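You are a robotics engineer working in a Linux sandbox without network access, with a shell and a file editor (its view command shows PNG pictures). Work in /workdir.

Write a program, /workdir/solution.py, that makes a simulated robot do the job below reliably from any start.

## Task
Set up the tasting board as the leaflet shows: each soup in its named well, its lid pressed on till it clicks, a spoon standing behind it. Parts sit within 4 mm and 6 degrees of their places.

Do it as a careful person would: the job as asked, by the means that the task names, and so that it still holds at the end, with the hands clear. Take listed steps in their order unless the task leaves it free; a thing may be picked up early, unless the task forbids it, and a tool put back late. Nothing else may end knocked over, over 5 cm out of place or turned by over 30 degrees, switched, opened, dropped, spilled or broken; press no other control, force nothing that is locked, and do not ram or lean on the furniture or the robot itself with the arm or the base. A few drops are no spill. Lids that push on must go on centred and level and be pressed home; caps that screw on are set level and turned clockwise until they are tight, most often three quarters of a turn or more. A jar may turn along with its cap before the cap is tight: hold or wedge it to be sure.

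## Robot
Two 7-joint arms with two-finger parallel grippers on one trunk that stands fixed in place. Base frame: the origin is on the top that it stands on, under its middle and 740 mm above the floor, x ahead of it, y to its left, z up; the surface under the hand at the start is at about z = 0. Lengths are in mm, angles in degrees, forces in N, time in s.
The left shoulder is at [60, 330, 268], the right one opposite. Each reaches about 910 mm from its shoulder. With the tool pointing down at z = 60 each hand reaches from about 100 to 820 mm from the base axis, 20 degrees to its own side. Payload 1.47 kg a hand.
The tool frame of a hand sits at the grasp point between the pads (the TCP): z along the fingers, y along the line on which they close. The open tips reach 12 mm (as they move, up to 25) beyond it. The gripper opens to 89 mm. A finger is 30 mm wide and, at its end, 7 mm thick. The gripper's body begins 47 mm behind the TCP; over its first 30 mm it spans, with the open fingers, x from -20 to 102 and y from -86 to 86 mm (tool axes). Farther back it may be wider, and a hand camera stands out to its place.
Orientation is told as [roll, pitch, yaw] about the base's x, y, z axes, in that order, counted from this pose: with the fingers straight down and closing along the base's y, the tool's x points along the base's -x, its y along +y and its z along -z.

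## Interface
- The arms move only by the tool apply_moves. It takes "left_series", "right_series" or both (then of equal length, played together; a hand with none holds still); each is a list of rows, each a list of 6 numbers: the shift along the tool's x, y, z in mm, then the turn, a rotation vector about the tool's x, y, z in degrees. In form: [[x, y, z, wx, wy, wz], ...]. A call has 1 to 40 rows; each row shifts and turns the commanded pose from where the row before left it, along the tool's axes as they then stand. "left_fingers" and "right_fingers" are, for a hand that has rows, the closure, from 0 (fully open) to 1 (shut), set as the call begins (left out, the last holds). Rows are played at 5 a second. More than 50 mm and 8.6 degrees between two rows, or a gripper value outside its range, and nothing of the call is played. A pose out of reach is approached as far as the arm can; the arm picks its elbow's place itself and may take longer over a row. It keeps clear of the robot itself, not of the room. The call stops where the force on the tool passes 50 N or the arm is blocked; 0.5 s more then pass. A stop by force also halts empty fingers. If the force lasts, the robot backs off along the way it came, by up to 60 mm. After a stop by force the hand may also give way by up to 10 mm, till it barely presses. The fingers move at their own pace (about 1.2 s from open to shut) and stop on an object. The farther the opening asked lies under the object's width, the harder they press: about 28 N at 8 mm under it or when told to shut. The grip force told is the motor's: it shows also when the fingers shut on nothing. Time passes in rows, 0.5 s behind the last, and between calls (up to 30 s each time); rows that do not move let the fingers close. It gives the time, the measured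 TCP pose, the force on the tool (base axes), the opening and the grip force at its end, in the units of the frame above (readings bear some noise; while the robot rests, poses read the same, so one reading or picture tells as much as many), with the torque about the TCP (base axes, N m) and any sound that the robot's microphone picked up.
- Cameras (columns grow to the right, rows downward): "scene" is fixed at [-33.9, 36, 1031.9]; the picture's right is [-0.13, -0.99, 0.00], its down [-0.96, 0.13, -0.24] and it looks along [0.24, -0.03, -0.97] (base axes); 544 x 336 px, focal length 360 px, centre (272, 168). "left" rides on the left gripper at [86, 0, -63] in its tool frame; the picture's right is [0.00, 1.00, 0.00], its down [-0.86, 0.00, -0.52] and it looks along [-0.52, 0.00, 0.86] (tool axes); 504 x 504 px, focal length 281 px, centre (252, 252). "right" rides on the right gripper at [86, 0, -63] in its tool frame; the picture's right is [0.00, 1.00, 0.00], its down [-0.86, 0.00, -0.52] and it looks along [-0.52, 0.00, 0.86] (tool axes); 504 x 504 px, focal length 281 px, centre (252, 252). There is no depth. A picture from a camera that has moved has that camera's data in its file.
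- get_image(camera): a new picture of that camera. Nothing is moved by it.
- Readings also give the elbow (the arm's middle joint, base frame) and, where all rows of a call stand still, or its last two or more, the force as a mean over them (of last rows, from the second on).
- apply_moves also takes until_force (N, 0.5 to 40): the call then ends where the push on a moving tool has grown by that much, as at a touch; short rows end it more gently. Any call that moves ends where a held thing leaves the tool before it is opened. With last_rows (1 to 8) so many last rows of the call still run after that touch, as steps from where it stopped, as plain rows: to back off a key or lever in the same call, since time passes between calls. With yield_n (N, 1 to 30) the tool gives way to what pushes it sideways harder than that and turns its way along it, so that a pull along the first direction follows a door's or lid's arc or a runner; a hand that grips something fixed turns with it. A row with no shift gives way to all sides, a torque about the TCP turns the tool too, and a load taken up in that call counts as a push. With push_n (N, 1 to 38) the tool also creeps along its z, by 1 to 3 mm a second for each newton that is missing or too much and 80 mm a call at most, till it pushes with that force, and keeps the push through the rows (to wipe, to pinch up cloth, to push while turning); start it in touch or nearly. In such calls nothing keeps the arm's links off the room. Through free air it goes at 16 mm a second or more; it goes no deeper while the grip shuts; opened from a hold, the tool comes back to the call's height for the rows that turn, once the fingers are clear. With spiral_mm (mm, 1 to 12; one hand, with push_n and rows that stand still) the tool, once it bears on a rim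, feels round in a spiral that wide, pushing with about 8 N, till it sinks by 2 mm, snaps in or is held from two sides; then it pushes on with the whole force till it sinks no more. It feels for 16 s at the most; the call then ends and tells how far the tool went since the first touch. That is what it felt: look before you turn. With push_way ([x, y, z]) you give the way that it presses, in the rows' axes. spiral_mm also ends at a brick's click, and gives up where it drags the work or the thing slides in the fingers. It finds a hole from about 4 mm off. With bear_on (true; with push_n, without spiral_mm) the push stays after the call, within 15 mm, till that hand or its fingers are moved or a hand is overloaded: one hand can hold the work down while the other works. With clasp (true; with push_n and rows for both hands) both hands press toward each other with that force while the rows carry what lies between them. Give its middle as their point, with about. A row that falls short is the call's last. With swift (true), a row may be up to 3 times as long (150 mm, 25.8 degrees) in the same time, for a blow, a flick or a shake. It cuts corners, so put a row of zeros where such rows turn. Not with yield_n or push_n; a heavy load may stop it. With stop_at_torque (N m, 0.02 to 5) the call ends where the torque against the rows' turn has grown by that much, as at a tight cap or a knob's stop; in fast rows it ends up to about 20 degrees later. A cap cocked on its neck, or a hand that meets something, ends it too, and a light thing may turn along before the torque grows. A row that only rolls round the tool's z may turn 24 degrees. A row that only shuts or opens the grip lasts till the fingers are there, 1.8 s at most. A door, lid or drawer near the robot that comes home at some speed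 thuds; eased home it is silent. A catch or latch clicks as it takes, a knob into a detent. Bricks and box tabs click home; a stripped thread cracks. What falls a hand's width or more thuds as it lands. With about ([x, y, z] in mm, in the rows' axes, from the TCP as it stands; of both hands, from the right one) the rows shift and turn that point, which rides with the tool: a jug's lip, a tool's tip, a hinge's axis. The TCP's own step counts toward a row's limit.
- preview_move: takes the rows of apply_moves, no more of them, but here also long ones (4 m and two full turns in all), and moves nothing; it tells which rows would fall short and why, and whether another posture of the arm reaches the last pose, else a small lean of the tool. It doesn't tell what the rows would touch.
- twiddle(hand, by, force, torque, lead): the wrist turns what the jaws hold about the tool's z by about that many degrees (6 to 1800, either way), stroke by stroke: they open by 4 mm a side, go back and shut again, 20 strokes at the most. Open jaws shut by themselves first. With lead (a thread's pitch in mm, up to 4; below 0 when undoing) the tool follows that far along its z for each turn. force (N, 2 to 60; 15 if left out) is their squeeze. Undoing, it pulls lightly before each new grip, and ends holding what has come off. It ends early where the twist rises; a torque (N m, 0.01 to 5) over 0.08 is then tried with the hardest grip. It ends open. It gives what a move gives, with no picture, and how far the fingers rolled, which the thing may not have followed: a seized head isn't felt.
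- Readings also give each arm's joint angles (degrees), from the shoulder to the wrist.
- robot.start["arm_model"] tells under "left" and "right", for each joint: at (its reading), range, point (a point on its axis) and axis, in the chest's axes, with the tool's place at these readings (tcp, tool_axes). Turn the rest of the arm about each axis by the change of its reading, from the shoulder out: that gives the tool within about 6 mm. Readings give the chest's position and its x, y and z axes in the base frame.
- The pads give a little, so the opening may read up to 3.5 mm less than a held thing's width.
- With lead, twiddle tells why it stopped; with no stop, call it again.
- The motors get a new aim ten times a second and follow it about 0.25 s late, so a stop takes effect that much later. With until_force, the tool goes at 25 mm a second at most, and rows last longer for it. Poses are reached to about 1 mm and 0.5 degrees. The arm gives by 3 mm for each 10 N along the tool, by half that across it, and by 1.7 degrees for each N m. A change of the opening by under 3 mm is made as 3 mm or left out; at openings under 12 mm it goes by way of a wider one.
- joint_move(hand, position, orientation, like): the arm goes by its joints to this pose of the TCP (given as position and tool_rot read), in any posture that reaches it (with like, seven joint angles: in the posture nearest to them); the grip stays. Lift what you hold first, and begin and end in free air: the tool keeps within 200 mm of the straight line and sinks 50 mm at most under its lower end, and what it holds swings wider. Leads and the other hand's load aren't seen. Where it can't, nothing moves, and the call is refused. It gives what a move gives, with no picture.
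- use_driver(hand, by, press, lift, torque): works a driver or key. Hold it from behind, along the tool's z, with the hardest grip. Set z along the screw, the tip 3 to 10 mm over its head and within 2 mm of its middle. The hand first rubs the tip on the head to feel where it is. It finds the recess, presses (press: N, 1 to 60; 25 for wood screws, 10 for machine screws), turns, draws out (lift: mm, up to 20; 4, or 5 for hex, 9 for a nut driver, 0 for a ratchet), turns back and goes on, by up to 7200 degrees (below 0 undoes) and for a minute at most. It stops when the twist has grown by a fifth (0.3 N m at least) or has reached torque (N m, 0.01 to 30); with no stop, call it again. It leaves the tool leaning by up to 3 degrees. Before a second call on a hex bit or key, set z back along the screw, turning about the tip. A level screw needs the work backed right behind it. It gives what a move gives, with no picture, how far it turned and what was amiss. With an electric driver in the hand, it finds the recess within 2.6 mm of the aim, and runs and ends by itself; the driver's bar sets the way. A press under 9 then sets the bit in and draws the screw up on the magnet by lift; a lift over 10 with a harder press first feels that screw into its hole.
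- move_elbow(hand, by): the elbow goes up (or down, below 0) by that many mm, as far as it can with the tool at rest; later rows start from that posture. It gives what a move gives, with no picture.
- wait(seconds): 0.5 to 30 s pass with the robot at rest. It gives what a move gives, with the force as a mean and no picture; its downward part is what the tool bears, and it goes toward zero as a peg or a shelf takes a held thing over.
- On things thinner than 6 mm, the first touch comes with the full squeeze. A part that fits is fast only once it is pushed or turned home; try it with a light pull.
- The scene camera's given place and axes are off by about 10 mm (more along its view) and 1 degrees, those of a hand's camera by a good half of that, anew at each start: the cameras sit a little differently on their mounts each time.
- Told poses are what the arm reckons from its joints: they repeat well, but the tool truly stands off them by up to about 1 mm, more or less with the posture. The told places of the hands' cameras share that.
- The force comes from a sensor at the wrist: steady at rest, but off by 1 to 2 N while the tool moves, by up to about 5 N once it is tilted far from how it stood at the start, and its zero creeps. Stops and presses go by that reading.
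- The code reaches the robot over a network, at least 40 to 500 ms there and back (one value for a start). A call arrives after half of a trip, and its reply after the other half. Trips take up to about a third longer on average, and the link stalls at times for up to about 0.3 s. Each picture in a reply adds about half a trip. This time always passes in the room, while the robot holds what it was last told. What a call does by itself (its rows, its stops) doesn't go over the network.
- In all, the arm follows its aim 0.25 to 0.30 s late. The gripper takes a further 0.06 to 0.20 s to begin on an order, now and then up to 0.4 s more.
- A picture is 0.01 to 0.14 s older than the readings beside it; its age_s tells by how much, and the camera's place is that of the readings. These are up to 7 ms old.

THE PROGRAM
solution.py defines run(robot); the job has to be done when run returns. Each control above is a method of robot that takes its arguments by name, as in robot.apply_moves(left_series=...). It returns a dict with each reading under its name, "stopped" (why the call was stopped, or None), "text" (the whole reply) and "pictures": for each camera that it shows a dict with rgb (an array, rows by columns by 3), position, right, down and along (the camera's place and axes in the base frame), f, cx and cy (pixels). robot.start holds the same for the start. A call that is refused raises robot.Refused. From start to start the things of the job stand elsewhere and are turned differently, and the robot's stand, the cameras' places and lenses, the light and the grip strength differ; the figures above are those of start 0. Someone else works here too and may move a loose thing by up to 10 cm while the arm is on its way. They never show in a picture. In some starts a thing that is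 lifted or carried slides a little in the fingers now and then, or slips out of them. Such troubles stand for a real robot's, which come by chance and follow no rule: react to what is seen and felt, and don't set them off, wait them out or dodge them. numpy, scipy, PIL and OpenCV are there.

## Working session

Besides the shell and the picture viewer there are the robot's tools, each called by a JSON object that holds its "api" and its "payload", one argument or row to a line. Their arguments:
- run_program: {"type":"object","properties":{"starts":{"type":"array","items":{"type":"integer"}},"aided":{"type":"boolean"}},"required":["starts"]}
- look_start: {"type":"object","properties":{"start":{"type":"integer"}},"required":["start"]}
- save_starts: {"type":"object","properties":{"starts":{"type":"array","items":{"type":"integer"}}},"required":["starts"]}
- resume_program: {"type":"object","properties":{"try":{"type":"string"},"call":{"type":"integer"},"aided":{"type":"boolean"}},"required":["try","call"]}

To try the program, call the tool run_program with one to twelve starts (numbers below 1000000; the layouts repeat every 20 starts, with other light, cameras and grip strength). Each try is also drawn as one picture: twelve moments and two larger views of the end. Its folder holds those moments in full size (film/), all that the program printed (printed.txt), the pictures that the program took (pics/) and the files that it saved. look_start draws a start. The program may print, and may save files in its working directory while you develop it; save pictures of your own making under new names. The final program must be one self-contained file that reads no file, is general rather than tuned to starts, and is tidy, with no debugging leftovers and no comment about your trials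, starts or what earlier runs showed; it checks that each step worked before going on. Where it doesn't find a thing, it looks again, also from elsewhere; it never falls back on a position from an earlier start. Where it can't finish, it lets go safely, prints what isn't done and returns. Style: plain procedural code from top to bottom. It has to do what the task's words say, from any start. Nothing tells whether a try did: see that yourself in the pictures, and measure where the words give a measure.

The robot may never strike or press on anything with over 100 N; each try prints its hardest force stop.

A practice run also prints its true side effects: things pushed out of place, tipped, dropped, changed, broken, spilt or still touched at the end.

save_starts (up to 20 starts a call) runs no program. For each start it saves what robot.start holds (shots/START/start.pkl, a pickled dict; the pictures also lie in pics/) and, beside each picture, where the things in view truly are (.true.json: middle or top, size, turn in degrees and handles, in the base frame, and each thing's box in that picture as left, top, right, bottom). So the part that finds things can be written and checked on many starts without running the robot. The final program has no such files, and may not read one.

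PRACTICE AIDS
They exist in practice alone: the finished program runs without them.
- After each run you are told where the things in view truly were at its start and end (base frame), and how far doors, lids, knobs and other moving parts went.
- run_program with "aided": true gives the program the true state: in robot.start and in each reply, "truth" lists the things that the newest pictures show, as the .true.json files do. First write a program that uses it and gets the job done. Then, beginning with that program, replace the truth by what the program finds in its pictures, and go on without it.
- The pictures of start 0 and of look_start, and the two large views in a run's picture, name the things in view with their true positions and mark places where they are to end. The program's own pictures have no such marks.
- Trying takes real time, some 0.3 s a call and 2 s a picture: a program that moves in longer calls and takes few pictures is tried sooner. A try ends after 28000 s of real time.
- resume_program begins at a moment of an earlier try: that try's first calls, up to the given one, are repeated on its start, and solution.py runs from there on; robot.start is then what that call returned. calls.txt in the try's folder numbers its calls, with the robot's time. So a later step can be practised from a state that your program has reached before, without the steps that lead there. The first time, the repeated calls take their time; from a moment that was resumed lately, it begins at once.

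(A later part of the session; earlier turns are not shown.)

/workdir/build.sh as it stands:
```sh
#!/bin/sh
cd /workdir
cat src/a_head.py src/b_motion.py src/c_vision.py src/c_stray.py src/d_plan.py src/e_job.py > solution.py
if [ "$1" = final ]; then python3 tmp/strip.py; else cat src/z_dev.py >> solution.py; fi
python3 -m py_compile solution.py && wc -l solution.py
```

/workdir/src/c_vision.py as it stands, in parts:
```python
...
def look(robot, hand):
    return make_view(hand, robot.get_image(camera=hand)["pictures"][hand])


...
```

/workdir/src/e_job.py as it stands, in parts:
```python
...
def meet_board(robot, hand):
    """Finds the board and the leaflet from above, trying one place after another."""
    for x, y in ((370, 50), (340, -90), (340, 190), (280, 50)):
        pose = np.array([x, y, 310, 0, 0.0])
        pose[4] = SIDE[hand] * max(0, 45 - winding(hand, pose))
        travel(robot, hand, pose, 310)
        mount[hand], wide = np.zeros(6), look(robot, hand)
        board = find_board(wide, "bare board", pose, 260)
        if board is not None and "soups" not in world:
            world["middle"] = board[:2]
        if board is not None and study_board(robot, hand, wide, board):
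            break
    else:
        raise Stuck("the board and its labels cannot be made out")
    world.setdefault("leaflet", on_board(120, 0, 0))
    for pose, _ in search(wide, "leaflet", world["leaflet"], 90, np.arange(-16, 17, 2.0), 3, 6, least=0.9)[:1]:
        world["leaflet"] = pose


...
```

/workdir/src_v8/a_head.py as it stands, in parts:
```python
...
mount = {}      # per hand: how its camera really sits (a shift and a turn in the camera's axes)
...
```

{"api": "run_program", "payload": {
  "starts": [83,84,85,86,87,89,90,91,92,93,94,95],
  "aided": true
}}

```text
start 83: the program ran to its end; ended at 7 s after 4 calls; force stops 0; side effects: none; picture: runs/052_start83/film.png
truly, at the start (base frame, mm): tomato soup sample middle [228.0, 227.0, 23.0], turned -166.0 degrees; split pea soup sample middle [287.0, 447.0, 23.0], turned 64.0 degrees; corn soup sample middle [116.0, 27.0, 23.0], turned -105.0 degrees; black bean soup sample middle [403.0, 298.0, 23.0], turned 107.0 degrees; tasting spoon middle [393.0, -218.0, 52.0], turned -84.0 degrees; tasting spoon middle [397.0, -262.0, 52.0], turned -84.0 degrees; tasting spoon middle [402.0, -305.0, 52.0], turned -84.0 degrees; tasting spoon middle [406.0, -349.0, 52.0], turned -84.0 degrees; dome lid middle [144.0, -143.0, 9.0], turned 76.0 degrees; dome lid middle [109.0, -225.0, 9.0], turned 81.0 degrees; dome lid middle [289.0, -231.0, 9.0], turned 83.0 degrees; dome lid middle [269.0, -349.0, 9.0], turned 65.0 degrees; leaflet middle [582.0, -6.0, 133.0], turned -89.0 degrees; napkin carton middle [633.0, 292.0, 58.0], turned -92.0 degrees; tasting board middle [319.0, -8.0, 12.0], turned -90.0 degrees; napkin carton middle [627.0, 352.0, 58.0], turned -88.0 degrees
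truly, at the end (base frame, mm): tomato soup sample middle [228.0, 227.0, 23.0], turned -166.0 degrees; split pea soup sample middle [287.0, 447.0, 23.0], turned 64.0 degrees; corn soup sample middle [116.0, 27.0, 23.0], turned -105.0 degrees; black bean soup sample middle [403.0, 298.0, 23.0], turned 107.0 degrees; tasting spoon middle [393.0, -218.0, 52.0], turned -84.0 degrees; tasting spoon middle [397.0, -262.0, 52.0], turned -84.0 degrees; dome lid middle [144.0, -143.0, 9.0], turned 76.0 degrees; dome lid middle [109.0, -225.0, 9.0], turned 81.0 degrees; dome lid middle [289.0, -231.0, 9.0], turned 83.0 degrees; dome lid middle [269.0, -349.0, 9.0], turned 65.0 degrees; tasting board middle [319.0, -8.0, 12.0], turned -90.0 degrees; leaflet middle [582.0, -6.0, 133.0], turned -89.0 degrees; napkin carton middle [627.0, 412.0, 58.0], turned -92.0 degrees; napkin carton middle [627.0, 352.0, 58.0], turned -88.0 degrees; napkin carton middle [633.0, 472.0, 58.0], turned -88.0 degrees; napkin carton middle [633.0, 292.0, 58.0], turned -92.0 degrees
(project(view, points), -5000, 5000).astype(np.int32)), 0)
                                                            ~~~~~~~^^^^^^^^^^^^^^
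  File "solution.py", line 401, in project
    place, axes = camera(view, fix)
                  ~~~~~~^^^^^^^^^^^
  File "solution.py", line 395, in camera
    fix = mount[view["hand"]] if fix is None else fix
          ~~~~~^^^^^^^^^^^^^^
KeyError: 'right'

elbow 357 done 0 {}

start 84: the program ran to its end; ended at 6 s after 3 calls; force stops 0; side effects: none; picture: runs/052_start84/film.png
truly, at the start (base frame, mm): tomato soup sample middle [551.0, 342.0, 23.0], turned 120.0 degrees; split pea soup sample middle [381.0, 390.0, 23.0], turned -42.0 degrees; corn soup sample middle [242.0, 290.0, 23.0], turned 140.0 degrees; black bean soup sample middle [265.0, 153.0, 23.0], turned 93.0 degrees; tasting spoon middle [486.0, -220.0, 52.0], turned -85.0 degrees; tasting spoon middle [490.0, -264.0, 52.0], turned -85.0 degrees; tasting spoon middle [493.0, -308.0, 52.0], turned -85.0 degrees; tasting spoon middle [497.0, -351.0, 52.0], turned -85.0 degrees; dome lid middle [268.0, -110.0, 9.0], turned -156.0 degrees; dome lid middle [196.0, -195.0, 9.0], turned 86.0 degrees; dome lid middle [338.0, -212.0, 9.0], turned -107.0 degrees; dome lid middle [387.0, -332.0, 9.0], turned 73.0 degrees; spoon block middle [492.0, -286.0, 11.0], turned -85.0 degrees; tasting board middle [419.0, 42.0, 12.0], turned -90.0 degrees; leaflet middle [656.0, 22.0, 133.0], turned -97.0 degrees; spoon carton middle [733.0, -258.0, 58.0], turned -88.0 degrees
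truly, at the end (base frame, mm): tomato soup sample middle [551.0, 342.0, 23.0], turned 120.0 degrees; split pea soup sample middle [381.0, 390.0, 23.0], turned -42.0 degrees; corn soup sample middle [242.0, 290.0, 23.0], turned 140.0 degrees; black bean soup sample middle [265.0, 153.0, 23.0], turned 93.0 degrees; tasting spoon middle [486.0, -220.0, 52.0], turned -85.0 degrees; tasting spoon middle [490.0, -264.0, 52.0], turned -85.0 degrees; tasting spoon middle [493.0, -308.0, 52.0], turned -85.0 degrees; tasting spoon middle [497.0, -351.0, 52.0], turned -85.0 degrees; dome lid middle [268.0, -110.0, 9.0], turned -156.0 degrees; dome lid middle [196.0, -195.0, 9.0], turned 86.0 degrees; dome lid middle [338.0, -212.0, 9.0], turned -107.0 degrees; dome lid middle [387.0, -332.0, 9.0], turned 73.0 degrees; tasting board middle [419.0, 42.0, 12.0], turned -90.0 degrees; leaflet middle [656.0, 22.0, 133.0], turned -97.0 degrees
(project(view, points), -5000, 5000).astype(np.int32)), 0)
                                                            ~~~~~~~^^^^^^^^^^^^^^
  File "solution.py", line 401, in project
    place, axes = camera(view, fix)
                  ~~~~~~^^^^^^^^^^^
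  File "solution.py", line 395, in camera
    fix = mount[view["hand"]] if fix is None else fix
          ~~~~~^^^^^^^^^^^^^^
KeyError: 'right'

elbow 251 done 0 {}

start 85: the program ran to its end; ended at 7 s after 4 calls; force stops 0; side effects: none; picture: runs/052_start85/film.png
truly, at the start (base frame, mm): tomato soup sample middle [269.0, 285.0, 23.0], turned 123.0 degrees; split pea soup sample middle [447.0, 307.0, 23.0], turned 159.0 degrees; corn soup sample middle [422.0, 444.0, 23.0], turned 9.0 degrees; black bean soup sample middle [280.0, 382.0, 23.0], turned -34.0 degrees; tasting spoon middle [428.0, -200.0, 52.0], turned -84.0 degrees; tasting spoon middle [433.0, -244.0, 52.0], turned -84.0 degrees; tasting spoon middle [438.0, -287.0, 52.0], turned -84.0 degrees; tasting spoon middle [442.0, -331.0, 52.0], turned -84.0 degrees; dome lid middle [233.0, -108.0, 9.0], turned 77.0 degrees; dome lid middle [180.0, -285.0, 9.0], turned 76.0 degrees; dome lid middle [342.0, -205.0, 9.0], turned 116.0 degrees; dome lid middle [321.0, -307.0, 9.0], turned 72.0 degrees; tasting board middle [369.0, 42.0, 12.0], turned -90.0 degrees; leaflet middle [611.0, 26.0, 133.0], turned -94.0 degrees; spoon block middle [435.0, -265.0, 11.0], turned -84.0 degrees; napkin carton middle [683.0, 342.0, 58.0], turned -92.0 degrees
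truly, at the end (base frame, mm): tomato soup sample middle [269.0, 285.0, 23.0], turned 123.0 degrees; split pea soup sample middle [447.0, 307.0, 23.0], turned 159.0 degrees; corn soup sample middle [422.0, 444.0, 23.0], turned 9.0 degrees; black bean soup sample middle [280.0, 382.0, 23.0], turned -34.0 degrees; tasting spoon middle [428.0, -200.0, 52.0], turned -84.0 degrees; tasting spoon middle [433.0, -244.0, 52.0], turned -84.0 degrees; tasting spoon middle [438.0, -287.0, 52.0], turned -84.0 degrees; tasting spoon middle [442.0, -331.0, 52.0], turned -84.0 degrees; dome lid middle [233.0, -108.0, 9.0], turned 77.0 degrees; dome lid middle [180.0, -285.0, 9.0], turned 76.0 degrees; dome lid middle [342.0, -205.0, 9.0], turned 116.0 degrees; dome lid middle [321.0, -307.0, 9.0], turned 72.0 degrees; tasting board middle [369.0, 42.0, 12.0], turned -90.0 degrees; leaflet middle [611.0, 26.0, 133.0], turned -94.0 degrees; napkin carton middle [677.0, 402.0, 58.0], turned -88.0 degrees; napkin carton middle [677.0, 462.0, 58.0], turned -92.0 degrees
(project(view, points), -5000, 5000).astype(np.int32)), 0)
                                                            ~~~~~~~^^^^^^^^^^^^^^
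  File "solution.py", line 401, in project
    place, axes = camera(view, fix)
                  ~~~~~~^^^^^^^^^^^
  File "solution.py", line 395, in camera
    fix = mount[view["hand"]] if fix is None else fix
          ~~~~~^^^^^^^^^^^^^^
KeyError: 'right'

elbow 426 done 0 {}

start 86: the program ran to its end; ended at 9 s after 4 calls; force stops 0; side effects: none; picture: runs/052_start86/film.png
truly, at the start (base frame, mm): tomato soup sample middle [446.0, 307.0, 23.0], turned -106.0 degrees; split pea soup sample middle [212.0, 187.0, 23.0], turned 127.0 degrees; corn soup sample middle [310.0, 271.0, 23.0], turned 78.0 degrees; black bean soup sample middle [523.0, 197.0, 23.0], turned -88.0 degrees; tasting spoon middle [529.0, -161.0, 52.0], turned -91.0 degrees; tasting spoon middle [529.0, -205.0, 52.0], turned -91.0 degrees; tasting spoon middle [528.0, -249.0, 52.0], turned -91.0 degrees; tasting spoon middle [527.0, -293.0, 52.0], turned -91.0 degrees; dome lid middle [244.0, -129.0, 9.0], turned 73.0 degrees; dome lid middle [188.0, -242.0, 9.0], turned -94.0 degrees; dome lid middle [393.0, -125.0, 9.0], turned 69.0 degrees; dome lid middle [365.0, -217.0, 9.0], turned 65.0 degrees; napkin carton middle [733.0, 392.0, 58.0], turned -92.0 degrees; napkin carton middle [727.0, 452.0, 58.0], turned -88.0 degrees; leaflet middle [674.0, 87.0, 133.0], turned -93.0 degrees; spoon block middle [528.0, -227.0, 11.0], turned -91.0 degrees
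truly, at the end (base frame, mm): tomato soup sample middle [446.0, 307.0, 23.0], turned -106.0 degrees; split pea soup sample middle [212.0, 187.0, 23.0], turned 127.0 degrees; corn soup sample middle [310.0, 271.0, 23.0], turned 78.0 degrees; black bean soup sample middle [523.0, 197.0, 23.0], turned -88.0 degrees; tasting spoon middle [529.0, -161.0, 52.0], turned -91.0 degrees; tasting spoon middle [529.0, -205.0, 52.0], turned -91.0 degrees; tasting spoon middle [528.0, -249.0, 52.0], turned -91.0 degrees; tasting spoon middle [527.0, -293.0, 52.0], turned -91.0 degrees; dome lid middle [244.0, -129.0, 9.0], turned 73.0 degrees; dome lid middle [188.0, -242.0, 9.0], turned -94.0 degrees; dome lid middle [393.0, -125.0, 9.0], turned 69.0 degrees; dome lid middle [365.0, -217.0, 9.0], turned 65.0 degrees; tasting board middle [419.0, 92.0, 12.0], turned -90.0 degrees; leaflet middle [674.0, 87.0, 133.0], turned -93.0 degrees; spoon block middle [528.0, -227.0, 11.0], turned -91.0 degrees
(project(view, points), -5000, 5000).astype(np.int32)), 0)
                                                            ~~~~~~~^^^^^^^^^^^^^^
  File "solution.py", line 401, in project
    place, axes = camera(view, fix)
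                  ~~~~~~^^^^^^^^^^^
  File "solution.py", line 395, in camera
    fix = mount[view["hand"]] if fix is None else fix
          ~~~~~^^^^^^^^^^^^^^
KeyError: 'right'

elbow 559 done 0 {}

start 87: the program ran to its end; ended at 6 s after 4 calls; force stops 0; side effects: none; picture: runs/052_start87/film.png
truly, at the start (base frame, mm): tomato soup sample middle [216.0, 282.0, 23.0], turned -92.0 degrees; split pea soup sample middle [202.0, -18.0, 23.0], turned -46.0 degrees; corn soup sample middle [360.0, 258.0, 23.0], turned -37.0 degrees; black bean soup sample middle [455.0, 291.0, 23.0], turned 171.0 degrees; tasting spoon middle [503.0, -210.0, 52.0], turned -85.0 degrees; tasting spoon middle [508.0, -254.0, 52.0], turned -85.0 degrees; tasting spoon middle [512.0, -298.0, 52.0], turned -85.0 degrees; tasting spoon middle [516.0, -341.0, 52.0], turned -85.0 degrees; dome lid middle [277.0, -171.0, 9.0], turned 71.0 degrees; dome lid middle [284.0, -275.0, 9.0], turned 69.0 degrees; dome lid middle [401.0, -270.0, 9.0], turned 87.0 degrees; dome lid middle [369.0, -377.0, 9.0], turned 159.0 degrees; tasting board middle [419.0, -8.0, 12.0], turned -90.0 degrees; leaflet middle [663.0, -24.0, 133.0], turned -92.0 degrees; spoon block middle [510.0, -276.0, 11.0], turned -85.0 degrees; napkin carton middle [733.0, 292.0, 58.0], turned -92.0 degrees
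truly, at the end (base frame, mm): tomato soup sample middle [216.0, 282.0, 23.0], turned -92.0 degrees; split pea soup sample middle [202.0, -18.0, 23.0], turned -46.0 degrees; corn soup sample middle [360.0, 258.0, 23.0], turned -37.0 degrees; black bean soup sample middle [455.0, 291.0, 23.0], turned 171.0 degrees; tasting spoon middle [503.0, -210.0, 52.0], turned -85.0 degrees; tasting spoon middle [508.0, -254.0, 52.0], turned -85.0 degrees; tasting spoon middle [512.0, -298.0, 52.0], turned -85.0 degrees; dome lid middle [277.0, -171.0, 9.0], turned 71.0 degrees; dome lid middle [284.0, -275.0, 9.0], turned 69.0 degrees; dome lid middle [401.0, -270.0, 9.0], turned 87.0 degrees; dome lid middle [369.0, -377.0, 9.0], turned 159.0 degrees; tasting board middle [419.0, -8.0, 12.0], turned -90.0 degrees; leaflet middle [663.0, -24.0, 133.0], turned -92.0 degrees
(project(view, points), -5000, 5000).astype(np.int32)), 0)
                                                            ~~~~~~~^^^^^^^^^^^^^^
  File "solution.py", line 401, in project
    place, axes = camera(view, fix)
                  ~~~~~~^^^^^^^^^^^
  File "solution.py", line 395, in camera
    fix = mount[view["hand"]] if fix is None else fix
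          ~~~~~^^^^^^^^^^^^^^
KeyError: 'right'

elbow 355 done 0 {}

start 89: the program ran to its end; ended at 8 s after 4 calls; force stops 0; side effects: none; picture: runs/052_start89/film.png
truly, at the start (base frame, mm): tomato soup sample middle [250.0, 74.0, 23.0], turned 83.0 degrees; split pea soup sample middle [501.0, 487.0, 23.0], turned 153.0 degrees; corn soup sample middle [217.0, 337.0, 23.0], turned -101.0 degrees; black bean soup sample middle [372.0, 348.0, 23.0], turned -134.0 degrees; tasting spoon middle [501.0, -119.0, 52.0], turned -100.0 degrees; tasting spoon middle [493.0, -163.0, 52.0], turned -100.0 degrees; tasting spoon middle [485.0, -206.0, 52.0], turned -100.0 degrees; tasting spoon middle [477.0, -249.0, 52.0], turned -100.0 degrees; dome lid middle [233.0, -72.0, 9.0], turned 118.0 degrees; dome lid middle [269.0, -194.0, 9.0], turned 92.0 degrees; dome lid middle [378.0, -144.0, 9.0], turned 97.0 degrees; dome lid middle [369.0, -272.0, 9.0], turned 75.0 degrees; spoon block middle [489.0, -184.0, 11.0], turned -100.0 degrees; tasting board middle [419.0, 92.0, 12.0], turned -90.0 degrees; leaflet middle [645.0, 105.0, 133.0], turned -91.0 degrees; spoon carton middle [733.0, -208.0, 58.0], turned -88.0 degrees
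truly, at the end (base frame, mm): tomato soup sample middle [250.0, 74.0, 23.0], turned 83.0 degrees; split pea soup sample middle [501.0, 487.0, 23.0], turned 153.0 degrees; black bean soup sample middle [372.0, 348.0, 23.0], turned -134.0 degrees; tasting spoon middle [501.0, -119.0, 52.0], turned -100.0 degrees; tasting spoon middle [493.0, -163.0, 52.0], turned -100.0 degrees; tasting spoon middle [485.0, -206.0, 52.0], turned -100.0 degrees; tasting spoon middle [477.0, -249.0, 52.0], turned -100.0 degrees; dome lid middle [233.0, -72.0, 9.0], turned 118.0 degrees; dome lid middle [269.0, -194.0, 9.0], turned 92.0 degrees; dome lid middle [378.0, -144.0, 9.0], turned 97.0 degrees; dome lid middle [369.0, -272.0, 9.0], turned 75.0 degrees; tasting board middle [419.0, 92.0, 12.0], turned -90.0 degrees; leaflet middle [645.0, 105.0, 133.0], turned -91.0 degrees; spoon block middle [489.0, -184.0, 11.0], turned -100.0 degrees
(project(view, points), -5000, 5000).astype(np.int32)), 0)
                                                            ~~~~~~~^^^^^^^^^^^^^^
  File "solution.py", line 401, in project
    place, axes = camera(view, fix)
                  ~~~~~~^^^^^^^^^^^
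  File "solution.py", line 395, in camera
    fix = mount[view["hand"]] if fix is None else fix
          ~~~~~^^^^^^^^^^^^^^
KeyError: 'right'

elbow 356 done 0 {}

start 90: the program ran to its end; ended at 5 s after 3 calls; force stops 0; side effects: none; picture: runs/052_start90/film.png
truly, at the start (base frame, mm): tomato soup sample middle [162.0, 59.0, 23.0], turned -99.0 degrees; split pea soup sample middle [366.0, 377.0, 23.0], turned 85.0 degrees; corn soup sample middle [130.0, 207.0, 23.0], turned -89.0 degrees; black bean soup sample middle [223.0, 299.0, 23.0], turned -40.0 degrees; tasting spoon middle [492.0, -234.0, 52.0], turned -80.0 degrees; tasting spoon middle [499.0, -277.0, 52.0], turned -80.0 degrees; tasting spoon middle [506.0, -321.0, 52.0], turned -80.0 degrees; tasting spoon middle [514.0, -364.0, 52.0], turned -80.0 degrees; dome lid middle [238.0, -239.0, 9.0], turned 112.0 degrees; dome lid middle [169.0, -329.0, 9.0], turned 103.0 degrees; dome lid middle [392.0, -260.0, 9.0], turned 77.0 degrees; dome lid middle [303.0, -373.0, 9.0], turned 58.0 degrees; spoon block middle [503.0, -299.0, 11.0], turned -80.0 degrees; leaflet middle [600.0, 21.0, 133.0], turned -88.0 degrees; tasting board middle [369.0, -8.0, 12.0], turned -90.0 degrees; spoon carton middle [683.0, -308.0, 58.0], turned -88.0 degrees
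truly, at the end (base frame, mm): tomato soup sample middle [162.0, 59.0, 23.0], turned -99.0 degrees; split pea soup sample middle [366.0, 377.0, 23.0], turned 85.0 degrees; corn soup sample middle [130.0, 207.0, 23.0], turned -89.0 degrees; black bean soup sample middle [223.0, 299.0, 23.0], turned -40.0 degrees; tasting spoon middle [492.0, -234.0, 52.0], turned -80.0 degrees; tasting spoon middle [499.0, -277.0, 52.0], turned -80.0 degrees; tasting spoon middle [506.0, -321.0, 52.0], turned -80.0 degrees; tasting spoon middle [514.0, -364.0, 52.0], turned -80.0 degrees; dome lid middle [238.0, -239.0, 9.0], turned 112.0 degrees; dome lid middle [169.0, -329.0, 9.0], turned 103.0 degrees; dome lid middle [392.0, -260.0, 9.0], turned 77.0 degrees; dome lid middle [303.0, -373.0, 9.0], turned 58.0 degrees; tasting board middle [369.0, -8.0, 12.0], turned -90.0 degrees; leaflet middle [600.0, 21.0, 133.0], turned -88.0 degrees; napkin carton middle [677.0, 412.0, 58.0], turned -92.0 degrees; napkin carton middle [677.0, 352.0, 58.0], turned -88.0 degrees
(project(view, points), -5000, 5000).astype(np.int32)), 0)
                                                            ~~~~~~~^^^^^^^^^^^^^^
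  File "solution.py", line 401, in project
    place, axes = camera(view, fix)
                  ~~~~~~^^^^^^^^^^^
  File "solution.py", line 395, in camera
    fix = mount[view["hand"]] if fix is None else fix
          ~~~~~^^^^^^^^^^^^^^
KeyError: 'right'

elbow 250 done 0 {}

start 91: the program ran to its end; ended at 6 s after 4 calls; force stops 0; side effects: none; picture: runs/052_start91/film.png
truly, at the start (base frame, mm): tomato soup sample middle [369.0, 309.0, 23.0], turned -120.0 degrees; split pea soup sample middle [438.0, 214.0, 23.0], turned 39.0 degrees; corn soup sample middle [474.0, 310.0, 23.0], turned -52.0 degrees; black bean soup sample middle [237.0, 184.0, 23.0], turned 179.0 degrees; tasting spoon middle [472.0, -263.0, 52.0], turned -53.0 degrees; tasting spoon middle [498.0, -298.0, 52.0], turned -53.0 degrees; tasting spoon middle [525.0, -333.0, 52.0], turned -53.0 degrees; tasting spoon middle [551.0, -368.0, 52.0], turned -53.0 degrees; dome lid middle [244.0, -178.0, 9.0], turned 54.0 degrees; dome lid middle [204.0, -327.0, 9.0], turned 74.0 degrees; dome lid middle [343.0, -233.0, 9.0], turned -150.0 degrees; dome lid middle [360.0, -351.0, 9.0], turned 76.0 degrees; leaflet middle [607.0, 20.0, 133.0], turned -93.0 degrees; tasting board middle [419.0, -8.0, 12.0], turned -90.0 degrees; spoon block middle [511.0, -316.0, 11.0], turned -53.0 degrees; napkin carton middle [733.0, 292.0, 58.0], turned -92.0 degrees
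truly, at the end (base frame, mm): tomato soup sample middle [369.0, 309.0, 23.0], turned -120.0 degrees; split pea soup sample middle [438.0, 214.0, 23.0], turned 39.0 degrees; corn soup sample middle [474.0, 310.0, 23.0], turned -52.0 degrees; black bean soup sample middle [237.0, 184.0, 23.0], turned 179.0 degrees; tasting spoon middle [472.0, -263.0, 52.0], turned -53.0 degrees; tasting spoon middle [498.0, -298.0, 52.0], turned -53.0 degrees; tasting spoon middle [525.0, -333.0, 52.0], turned -53.0 degrees; tasting spoon middle [551.0, -368.0, 52.0], turned -53.0 degrees; dome lid middle [244.0, -178.0, 9.0], turned 54.0 degrees; dome lid middle [204.0, -327.0, 9.0], turned 74.0 degrees; dome lid middle [343.0, -233.0, 9.0], turned -150.0 degrees; dome lid middle [360.0, -351.0, 9.0], turned 76.0 degrees; tasting board middle [419.0, -8.0, 12.0], turned -90.0 degrees; leaflet middle [607.0, 20.0, 133.0], turned -93.0 degrees
(project(view, points), -5000, 5000).astype(np.int32)), 0)
                                                            ~~~~~~~^^^^^^^^^^^^^^
  File "solution.py", line 401, in project
    place, axes = camera(view, fix)
                  ~~~~~~^^^^^^^^^^^
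  File "solution.py", line 395, in camera
    fix = mount[view["hand"]] if fix is None else fix
          ~~~~~^^^^^^^^^^^^^^
KeyError: 'right'

elbow 358 done 0 {}

start 92: the program ran to its end; ended at 7 s after 4 calls; force stops 0; side effects: none; picture: runs/052_start92/film.png
truly, at the start (base frame, mm): tomato soup sample middle [132.0, 205.0, 23.0], turned -31.0 degrees; split pea soup sample middle [299.0, 397.0, 23.0], turned 158.0 degrees; corn soup sample middle [254.0, 312.0, 23.0], turned -38.0 degrees; black bean soup sample middle [258.0, 87.0, 23.0], turned 11.0 degrees; tasting spoon middle [450.0, -154.0, 52.0], turned -74.0 degrees; tasting spoon middle [462.0, -197.0, 52.0], turned -74.0 degrees; tasting spoon middle [474.0, -239.0, 52.0], turned -74.0 degrees; tasting spoon middle [486.0, -281.0, 52.0], turned -74.0 degrees; dome lid middle [142.0, -123.0, 9.0], turned 61.0 degrees; dome lid middle [209.0, -260.0, 9.0], turned 48.0 degrees; dome lid middle [367.0, -137.0, 9.0], turned 78.0 degrees; dome lid middle [344.0, -235.0, 9.0], turned 78.0 degrees; leaflet middle [562.0, 128.0, 133.0], turned -85.0 degrees; tasting board middle [369.0, 92.0, 12.0], turned -90.0 degrees; spoon block middle [468.0, -218.0, 11.0], turned -74.0 degrees; spoon carton middle [677.0, -268.0, 58.0], turned -91.0 degrees
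truly, at the end (base frame, mm): tomato soup sample middle [132.0, 205.0, 23.0], turned -31.0 degrees; split pea soup sample middle [299.0, 397.0, 23.0], turned 158.0 degrees; corn soup sample middle [254.0, 312.0, 23.0], turned -38.0 degrees; black bean soup sample middle [258.0, 87.0, 23.0], turned 11.0 degrees; tasting spoon middle [450.0, -154.0, 52.0], turned -74.0 degrees; tasting spoon middle [462.0, -197.0, 52.0], turned -74.0 degrees; tasting spoon middle [474.0, -239.0, 52.0], turned -74.0 degrees; tasting spoon middle [486.0, -281.0, 52.0], turned -74.0 degrees; dome lid middle [142.0, -123.0, 9.0], turned 61.0 degrees; dome lid middle [209.0, -260.0, 9.0], turned 48.0 degrees; dome lid middle [367.0, -137.0, 9.0], turned 78.0 degrees; dome lid middle [344.0, -235.0, 9.0], turned 78.0 degrees; tasting board middle [369.0, 92.0, 12.0], turned -90.0 degrees; leaflet middle [562.0, 128.0, 133.0], turned -85.0 degrees; spoon block middle [468.0, -218.0, 11.0], turned -74.0 degrees; napkin carton middle [677.0, 452.0, 58.0], turned -88.0 degrees
(project(view, points), -5000, 5000).astype(np.int32)), 0)
                                                            ~~~~~~~^^^^^^^^^^^^^^
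  File "solution.py", line 401, in project
    place, axes = camera(view, fix)
                  ~~~~~~^^^^^^^^^^^
  File "solution.py", line 395, in camera
    fix = mount[view["hand"]] if fix is None else fix
          ~~~~~^^^^^^^^^^^^^^
KeyError: 'right'

elbow 356 done 0 {}

start 93: the program ran to its end; ended at 6 s after 4 calls; force stops 0; side effects: none; picture: runs/052_start93/film.png
truly, at the start (base frame, mm): tomato soup sample middle [261.0, 197.0, 23.0], turned 114.0 degrees; split pea soup sample middle [425.0, 493.0, 23.0], turned 21.0 degrees; corn soup sample middle [294.0, 441.0, 23.0], turned -63.0 degrees; black bean soup sample middle [168.0, 271.0, 23.0], turned 29.0 degrees; tasting spoon middle [471.0, -29.0, 52.0], turned -89.0 degrees; tasting spoon middle [472.0, -73.0, 52.0], turned -89.0 degrees; tasting spoon middle [473.0, -117.0, 52.0], turned -89.0 degrees; tasting spoon middle [474.0, -161.0, 52.0], turned -89.0 degrees; dome lid middle [186.0, 47.0, 9.0], turned 89.0 degrees; dome lid middle [242.0, -156.0, 9.0], turned 92.0 degrees; dome lid middle [295.0, -32.0, 9.0], turned 120.0 degrees; dome lid middle [385.0, -87.0, 9.0], turned 94.0 degrees; spoon block middle [473.0, -95.0, 11.0], turned -89.0 degrees; leaflet middle [654.0, 187.0, 133.0], turned -84.0 degrees; tasting board middle [419.0, 192.0, 12.0], turned -90.0 degrees; spoon carton middle [733.0, -108.0, 58.0], turned -88.0 degrees
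truly, at the end (base frame, mm): tomato soup sample middle [261.0, 197.0, 23.0], turned 114.0 degrees; split pea soup sample middle [425.0, 493.0, 23.0], turned 21.0 degrees; corn soup sample middle [294.0, 441.0, 23.0], turned -63.0 degrees; black bean soup sample middle [168.0, 271.0, 23.0], turned 29.0 degrees; tasting spoon middle [471.0, -29.0, 52.0], turned -89.0 degrees; tasting spoon middle [472.0, -73.0, 52.0], turned -89.0 degrees; tasting spoon middle [473.0, -117.0, 52.0], turned -89.0 degrees; tasting spoon middle [474.0, -161.0, 52.0], turned -89.0 degrees; dome lid middle [186.0, 47.0, 9.0], turned 89.0 degrees; dome lid middle [242.0, -156.0, 9.0], turned 92.0 degrees; dome lid middle [295.0, -32.0, 9.0], turned 120.0 degrees; dome lid middle [385.0, -87.0, 9.0], turned 94.0 degrees; tasting board middle [419.0, 192.0, 12.0], turned -90.0 degrees; spoon block middle [473.0, -95.0, 11.0], turned -89.0 degrees; leaflet middle [654.0, 187.0, 133.0], turned -84.0 degrees
(project(view, points), -5000, 5000).astype(np.int32)), 0)
                                                            ~~~~~~~^^^^^^^^^^^^^^
  File "solution.py", line 401, in project
    place, axes = camera(view, fix)
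                  ~~~~~~^^^^^^^^^^^
  File "solution.py", line 395, in camera
    fix = mount[view["hand"]] if fix is None else fix
          ~~~~~^^^^^^^^^^^^^^
KeyError: 'right'

elbow 496 done 0 {}

start 94: the program ran to its end; ended at 6 s after 3 calls; force stops 0; side effects: none; picture: runs/052_start94/film.png
truly, at the start (base frame, mm): tomato soup sample middle [197.0, 163.0, 23.0], turned -159.0 degrees; split pea soup sample middle [565.0, 458.0, 23.0], turned -140.0 degrees; corn soup sample middle [394.0, 347.0, 23.0], turned 12.0 degrees; black bean soup sample middle [262.0, 375.0, 23.0], turned 169.0 degrees; tasting spoon middle [511.0, -173.0, 52.0], turned -99.0 degrees; tasting spoon middle [503.0, -216.0, 52.0], turned -99.0 degrees; tasting spoon middle [496.0, -260.0, 52.0], turned -99.0 degrees; tasting spoon middle [489.0, -303.0, 52.0], turned -99.0 degrees; dome lid middle [277.0, -111.0, 9.0], turned 59.0 degrees; dome lid middle [224.0, -232.0, 9.0], turned 102.0 degrees; dome lid middle [309.0, -19.0, 9.0], turned 91.0 degrees; dome lid middle [333.0, -218.0, 9.0], turned 118.0 degrees; spoon block middle [500.0, -238.0, 11.0], turned -99.0 degrees; tasting board middle [419.0, 92.0, 12.0], turned -90.0 degrees; spoon carton middle [733.0, -208.0, 58.0], turned -88.0 degrees; spoon carton middle [727.0, -268.0, 58.0], turned -91.0 degrees
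truly, at the end (base frame, mm): tomato soup sample middle [197.0, 163.0, 23.0], turned -159.0 degrees; split pea soup sample middle [565.0, 458.0, 23.0], turned -140.0 degrees; corn soup sample middle [394.0, 347.0, 23.0], turned 12.0 degrees; black bean soup sample middle [262.0, 375.0, 23.0], turned 169.0 degrees; tasting spoon middle [511.0, -173.0, 52.0], turned -99.0 degrees; tasting spoon middle [503.0, -216.0, 52.0], turned -99.0 degrees; tasting spoon middle [496.0, -260.0, 52.0], turned -99.0 degrees; tasting spoon middle [489.0, -303.0, 52.0], turned -99.0 degrees; dome lid middle [277.0, -111.0, 9.0], turned 59.0 degrees; dome lid middle [224.0, -232.0, 9.0], turned 102.0 degrees; dome lid middle [309.0, -19.0, 9.0], turned 91.0 degrees; dome lid middle [333.0, -218.0, 9.0], turned 118.0 degrees; tasting board middle [419.0, 92.0, 12.0], turned -90.0 degrees; leaflet middle [666.0, 64.0, 133.0], turned -94.0 degrees; spoon block middle [500.0, -238.0, 11.0], turned -99.0 degrees
(project(view, points), -5000, 5000).astype(np.int32)), 0)
                                                            ~~~~~~~^^^^^^^^^^^^^^
  File "solution.py", line 401, in project
    place, axes = camera(view, fix)
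                  ~~~~~~^^^^^^^^^^^
  File "solution.py", line 395, in camera
    fix = mount[view["hand"]] if fix is None else fix
          ~~~~~^^^^^^^^^^^^^^
KeyError: 'right'

elbow 249 done 0 {}

start 95: the program ran to its end; ended at 16 s after 5 calls; force stops 0; side effects: none; picture: runs/052_start95/film.png
truly, at the start (base frame, mm): split pea soup sample middle [391.0, 155.0, 23.0], turned 166.0 degrees; corn soup sample middle [382.0, 270.0, 23.0], turned -105.0 degrees; tasting spoon middle [459.0, -330.0, 52.0], turned -93.0 degrees; tasting spoon middle [457.0, -374.0, 52.0], turned -93.0 degrees; tasting spoon middle [455.0, -418.0, 52.0], turned -93.0 degrees; tasting spoon middle [453.0, -462.0, 52.0], turned -93.0 degrees; dome lid middle [184.0, -271.0, 9.0], turned 69.0 degrees; dome lid middle [270.0, -270.0, 9.0], turned 94.0 degrees; dome lid middle [353.0, -302.0, 9.0], turned 92.0 degrees; dome lid middle [315.0, -429.0, 9.0], turned 111.0 degrees; leaflet middle [619.0, -55.0, 133.0], turned -94.0 degrees; tasting board middle [369.0, -58.0, 12.0], turned -90.0 degrees; spoon block middle [456.0, -396.0, 11.0], turned -93.0 degrees; napkin carton middle [683.0, 242.0, 58.0], turned -92.0 degrees; spoon carton middle [677.0, -478.0, 58.0], turned -89.0 degrees; spoon carton middle [677.0, -418.0, 58.0], turned -92.0 degrees
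truly, at the end (base frame, mm): tomato soup sample middle [207.0, 201.0, 23.0], turned 150.0 degrees; split pea soup sample middle [391.0, 155.0, 23.0], turned 166.0 degrees; corn soup sample middle [382.0, 270.0, 23.0], turned -105.0 degrees; dome lid middle [184.0, -271.0, 9.0], turned 69.0 degrees; dome lid middle [270.0, -270.0, 9.0], turned 94.0 degrees; dome lid middle [353.0, -302.0, 9.0], turned 92.0 degrees; dome lid middle [315.0, -429.0, 9.0], turned 111.0 degrees; tasting board middle [369.0, -58.0, 12.0], turned -90.0 degrees; leaflet middle [619.0, -55.0, 133.0], turned -94.0 degrees; napkin carton middle [677.0, 362.0, 58.0], turned -92.0 degrees; napkin carton middle [683.0, 422.0, 58.0], turned -88.0 degrees; napkin carton middle [677.0, 482.0, 58.0], turned -92.0 degrees; napkin carton middle [677.0, 302.0, 58.0], turned -88.0 degrees; napkin carton middle [683.0, 242.0, 58.0], turned -92.0 degrees
(project(view, points), -5000, 5000).astype(np.int32)), 0)
                                                            ~~~~~~~^^^^^^^^^^^^^^
  File "solution.py", line 401, in project
    place, axes = camera(view, fix)
                  ~~~~~~^^^^^^^^^^^
  File "solution.py", line 395, in camera
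    fix = mount[view["hand"]] if fix is None else fix
          ~~~~~^^^^^^^^^^^^^^
KeyError: 'right'

elbow 288 done 0 {}
```

```bash
cd /workdir && python3 - <<'EOF'
import sys
sys.path.insert(0,'tmp'); from ed import *
sub('e_job.py', '''        mount[hand], wide = np.zeros(6), look(robot, hand)
''', '''        mount[hand] = np.zeros(6)
        wide = look(robot, hand)
''')
EOF
./build.sh; rm -rf runs/052_*/*.pkl
```

```text
1571 solution.py
```

{"api": "run_program", "payload": {
  "starts": [83],
  "aided": true
}}

```text
start 83: the program ran to its end; ended at 953 s after 497 calls; force stops 0; side effects: none; picture: runs/053_start83/film.png
truly, at the start (base frame, mm): tomato soup sample middle [228.0, 227.0, 23.0], turned -166.0 degrees; split pea soup sample middle [287.0, 447.0, 23.0], turned 64.0 degrees; corn soup sample middle [116.0, 27.0, 23.0], turned -105.0 degrees; black bean soup sample middle [403.0, 298.0, 23.0], turned 107.0 degrees; tasting spoon middle [393.0, -218.0, 52.0], turned -84.0 degrees; tasting spoon middle [397.0, -262.0, 52.0], turned -84.0 degrees; tasting spoon middle [402.0, -305.0, 52.0], turned -84.0 degrees; tasting spoon middle [406.0, -349.0, 52.0], turned -84.0 degrees; dome lid middle [144.0, -143.0, 9.0], turned 76.0 degrees; dome lid middle [109.0, -225.0, 9.0], turned 81.0 degrees; dome lid middle [289.0, -231.0, 9.0], turned 83.0 degrees; dome lid middle [269.0, -349.0, 9.0], turned 65.0 degrees; leaflet middle [582.0, -6.0, 133.0], turned -89.0 degrees; napkin carton middle [633.0, 292.0, 58.0], turned -92.0 degrees; tasting board middle [319.0, -8.0, 12.0], turned -90.0 degrees; napkin carton middle [627.0, 352.0, 58.0], turned -88.0 degrees
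truly, at the end (base frame, mm): tomato soup sample middle [319.0, 113.0, 32.0], turned -166.0 degrees; split pea soup sample middle [319.0, 33.0, 32.0], turned 89.0 degrees; corn soup sample middle [319.0, -47.0, 32.0], turned -166.0 degrees; black bean soup sample middle [319.0, -127.0, 32.0], turned 105.0 degrees; tasting spoon middle [369.0, 33.0, 55.0], turned -90.0 degrees; dome lid middle [319.0, 33.0, 57.0], turned 77.0 degrees; dome lid middle [319.0, -127.0, 57.0], turned 67.0 degrees; dome lid middle [319.0, 113.0, 57.0], turned 82.0 degrees; dome lid middle [319.0, -47.0, 57.0], turned 64.0 degrees; spoon block middle [399.0, -283.0, 11.0], turned -84.0 degrees; napkin carton middle [627.0, 412.0, 58.0], turned -92.0 degrees; spoon carton middle [627.0, -428.0, 58.0], turned -89.0 degrees; spoon carton middle [627.0, -368.0, 58.0], turned -91.0 degrees; napkin carton middle [627.0, 352.0, 58.0], turned -88.0 degrees; napkin carton middle [633.0, 472.0, 58.0], turned -88.0 degrees; spoon carton middle [633.0, -488.0, 58.0], turned -91.0 degrees
elbow 414 done 12 {}
```

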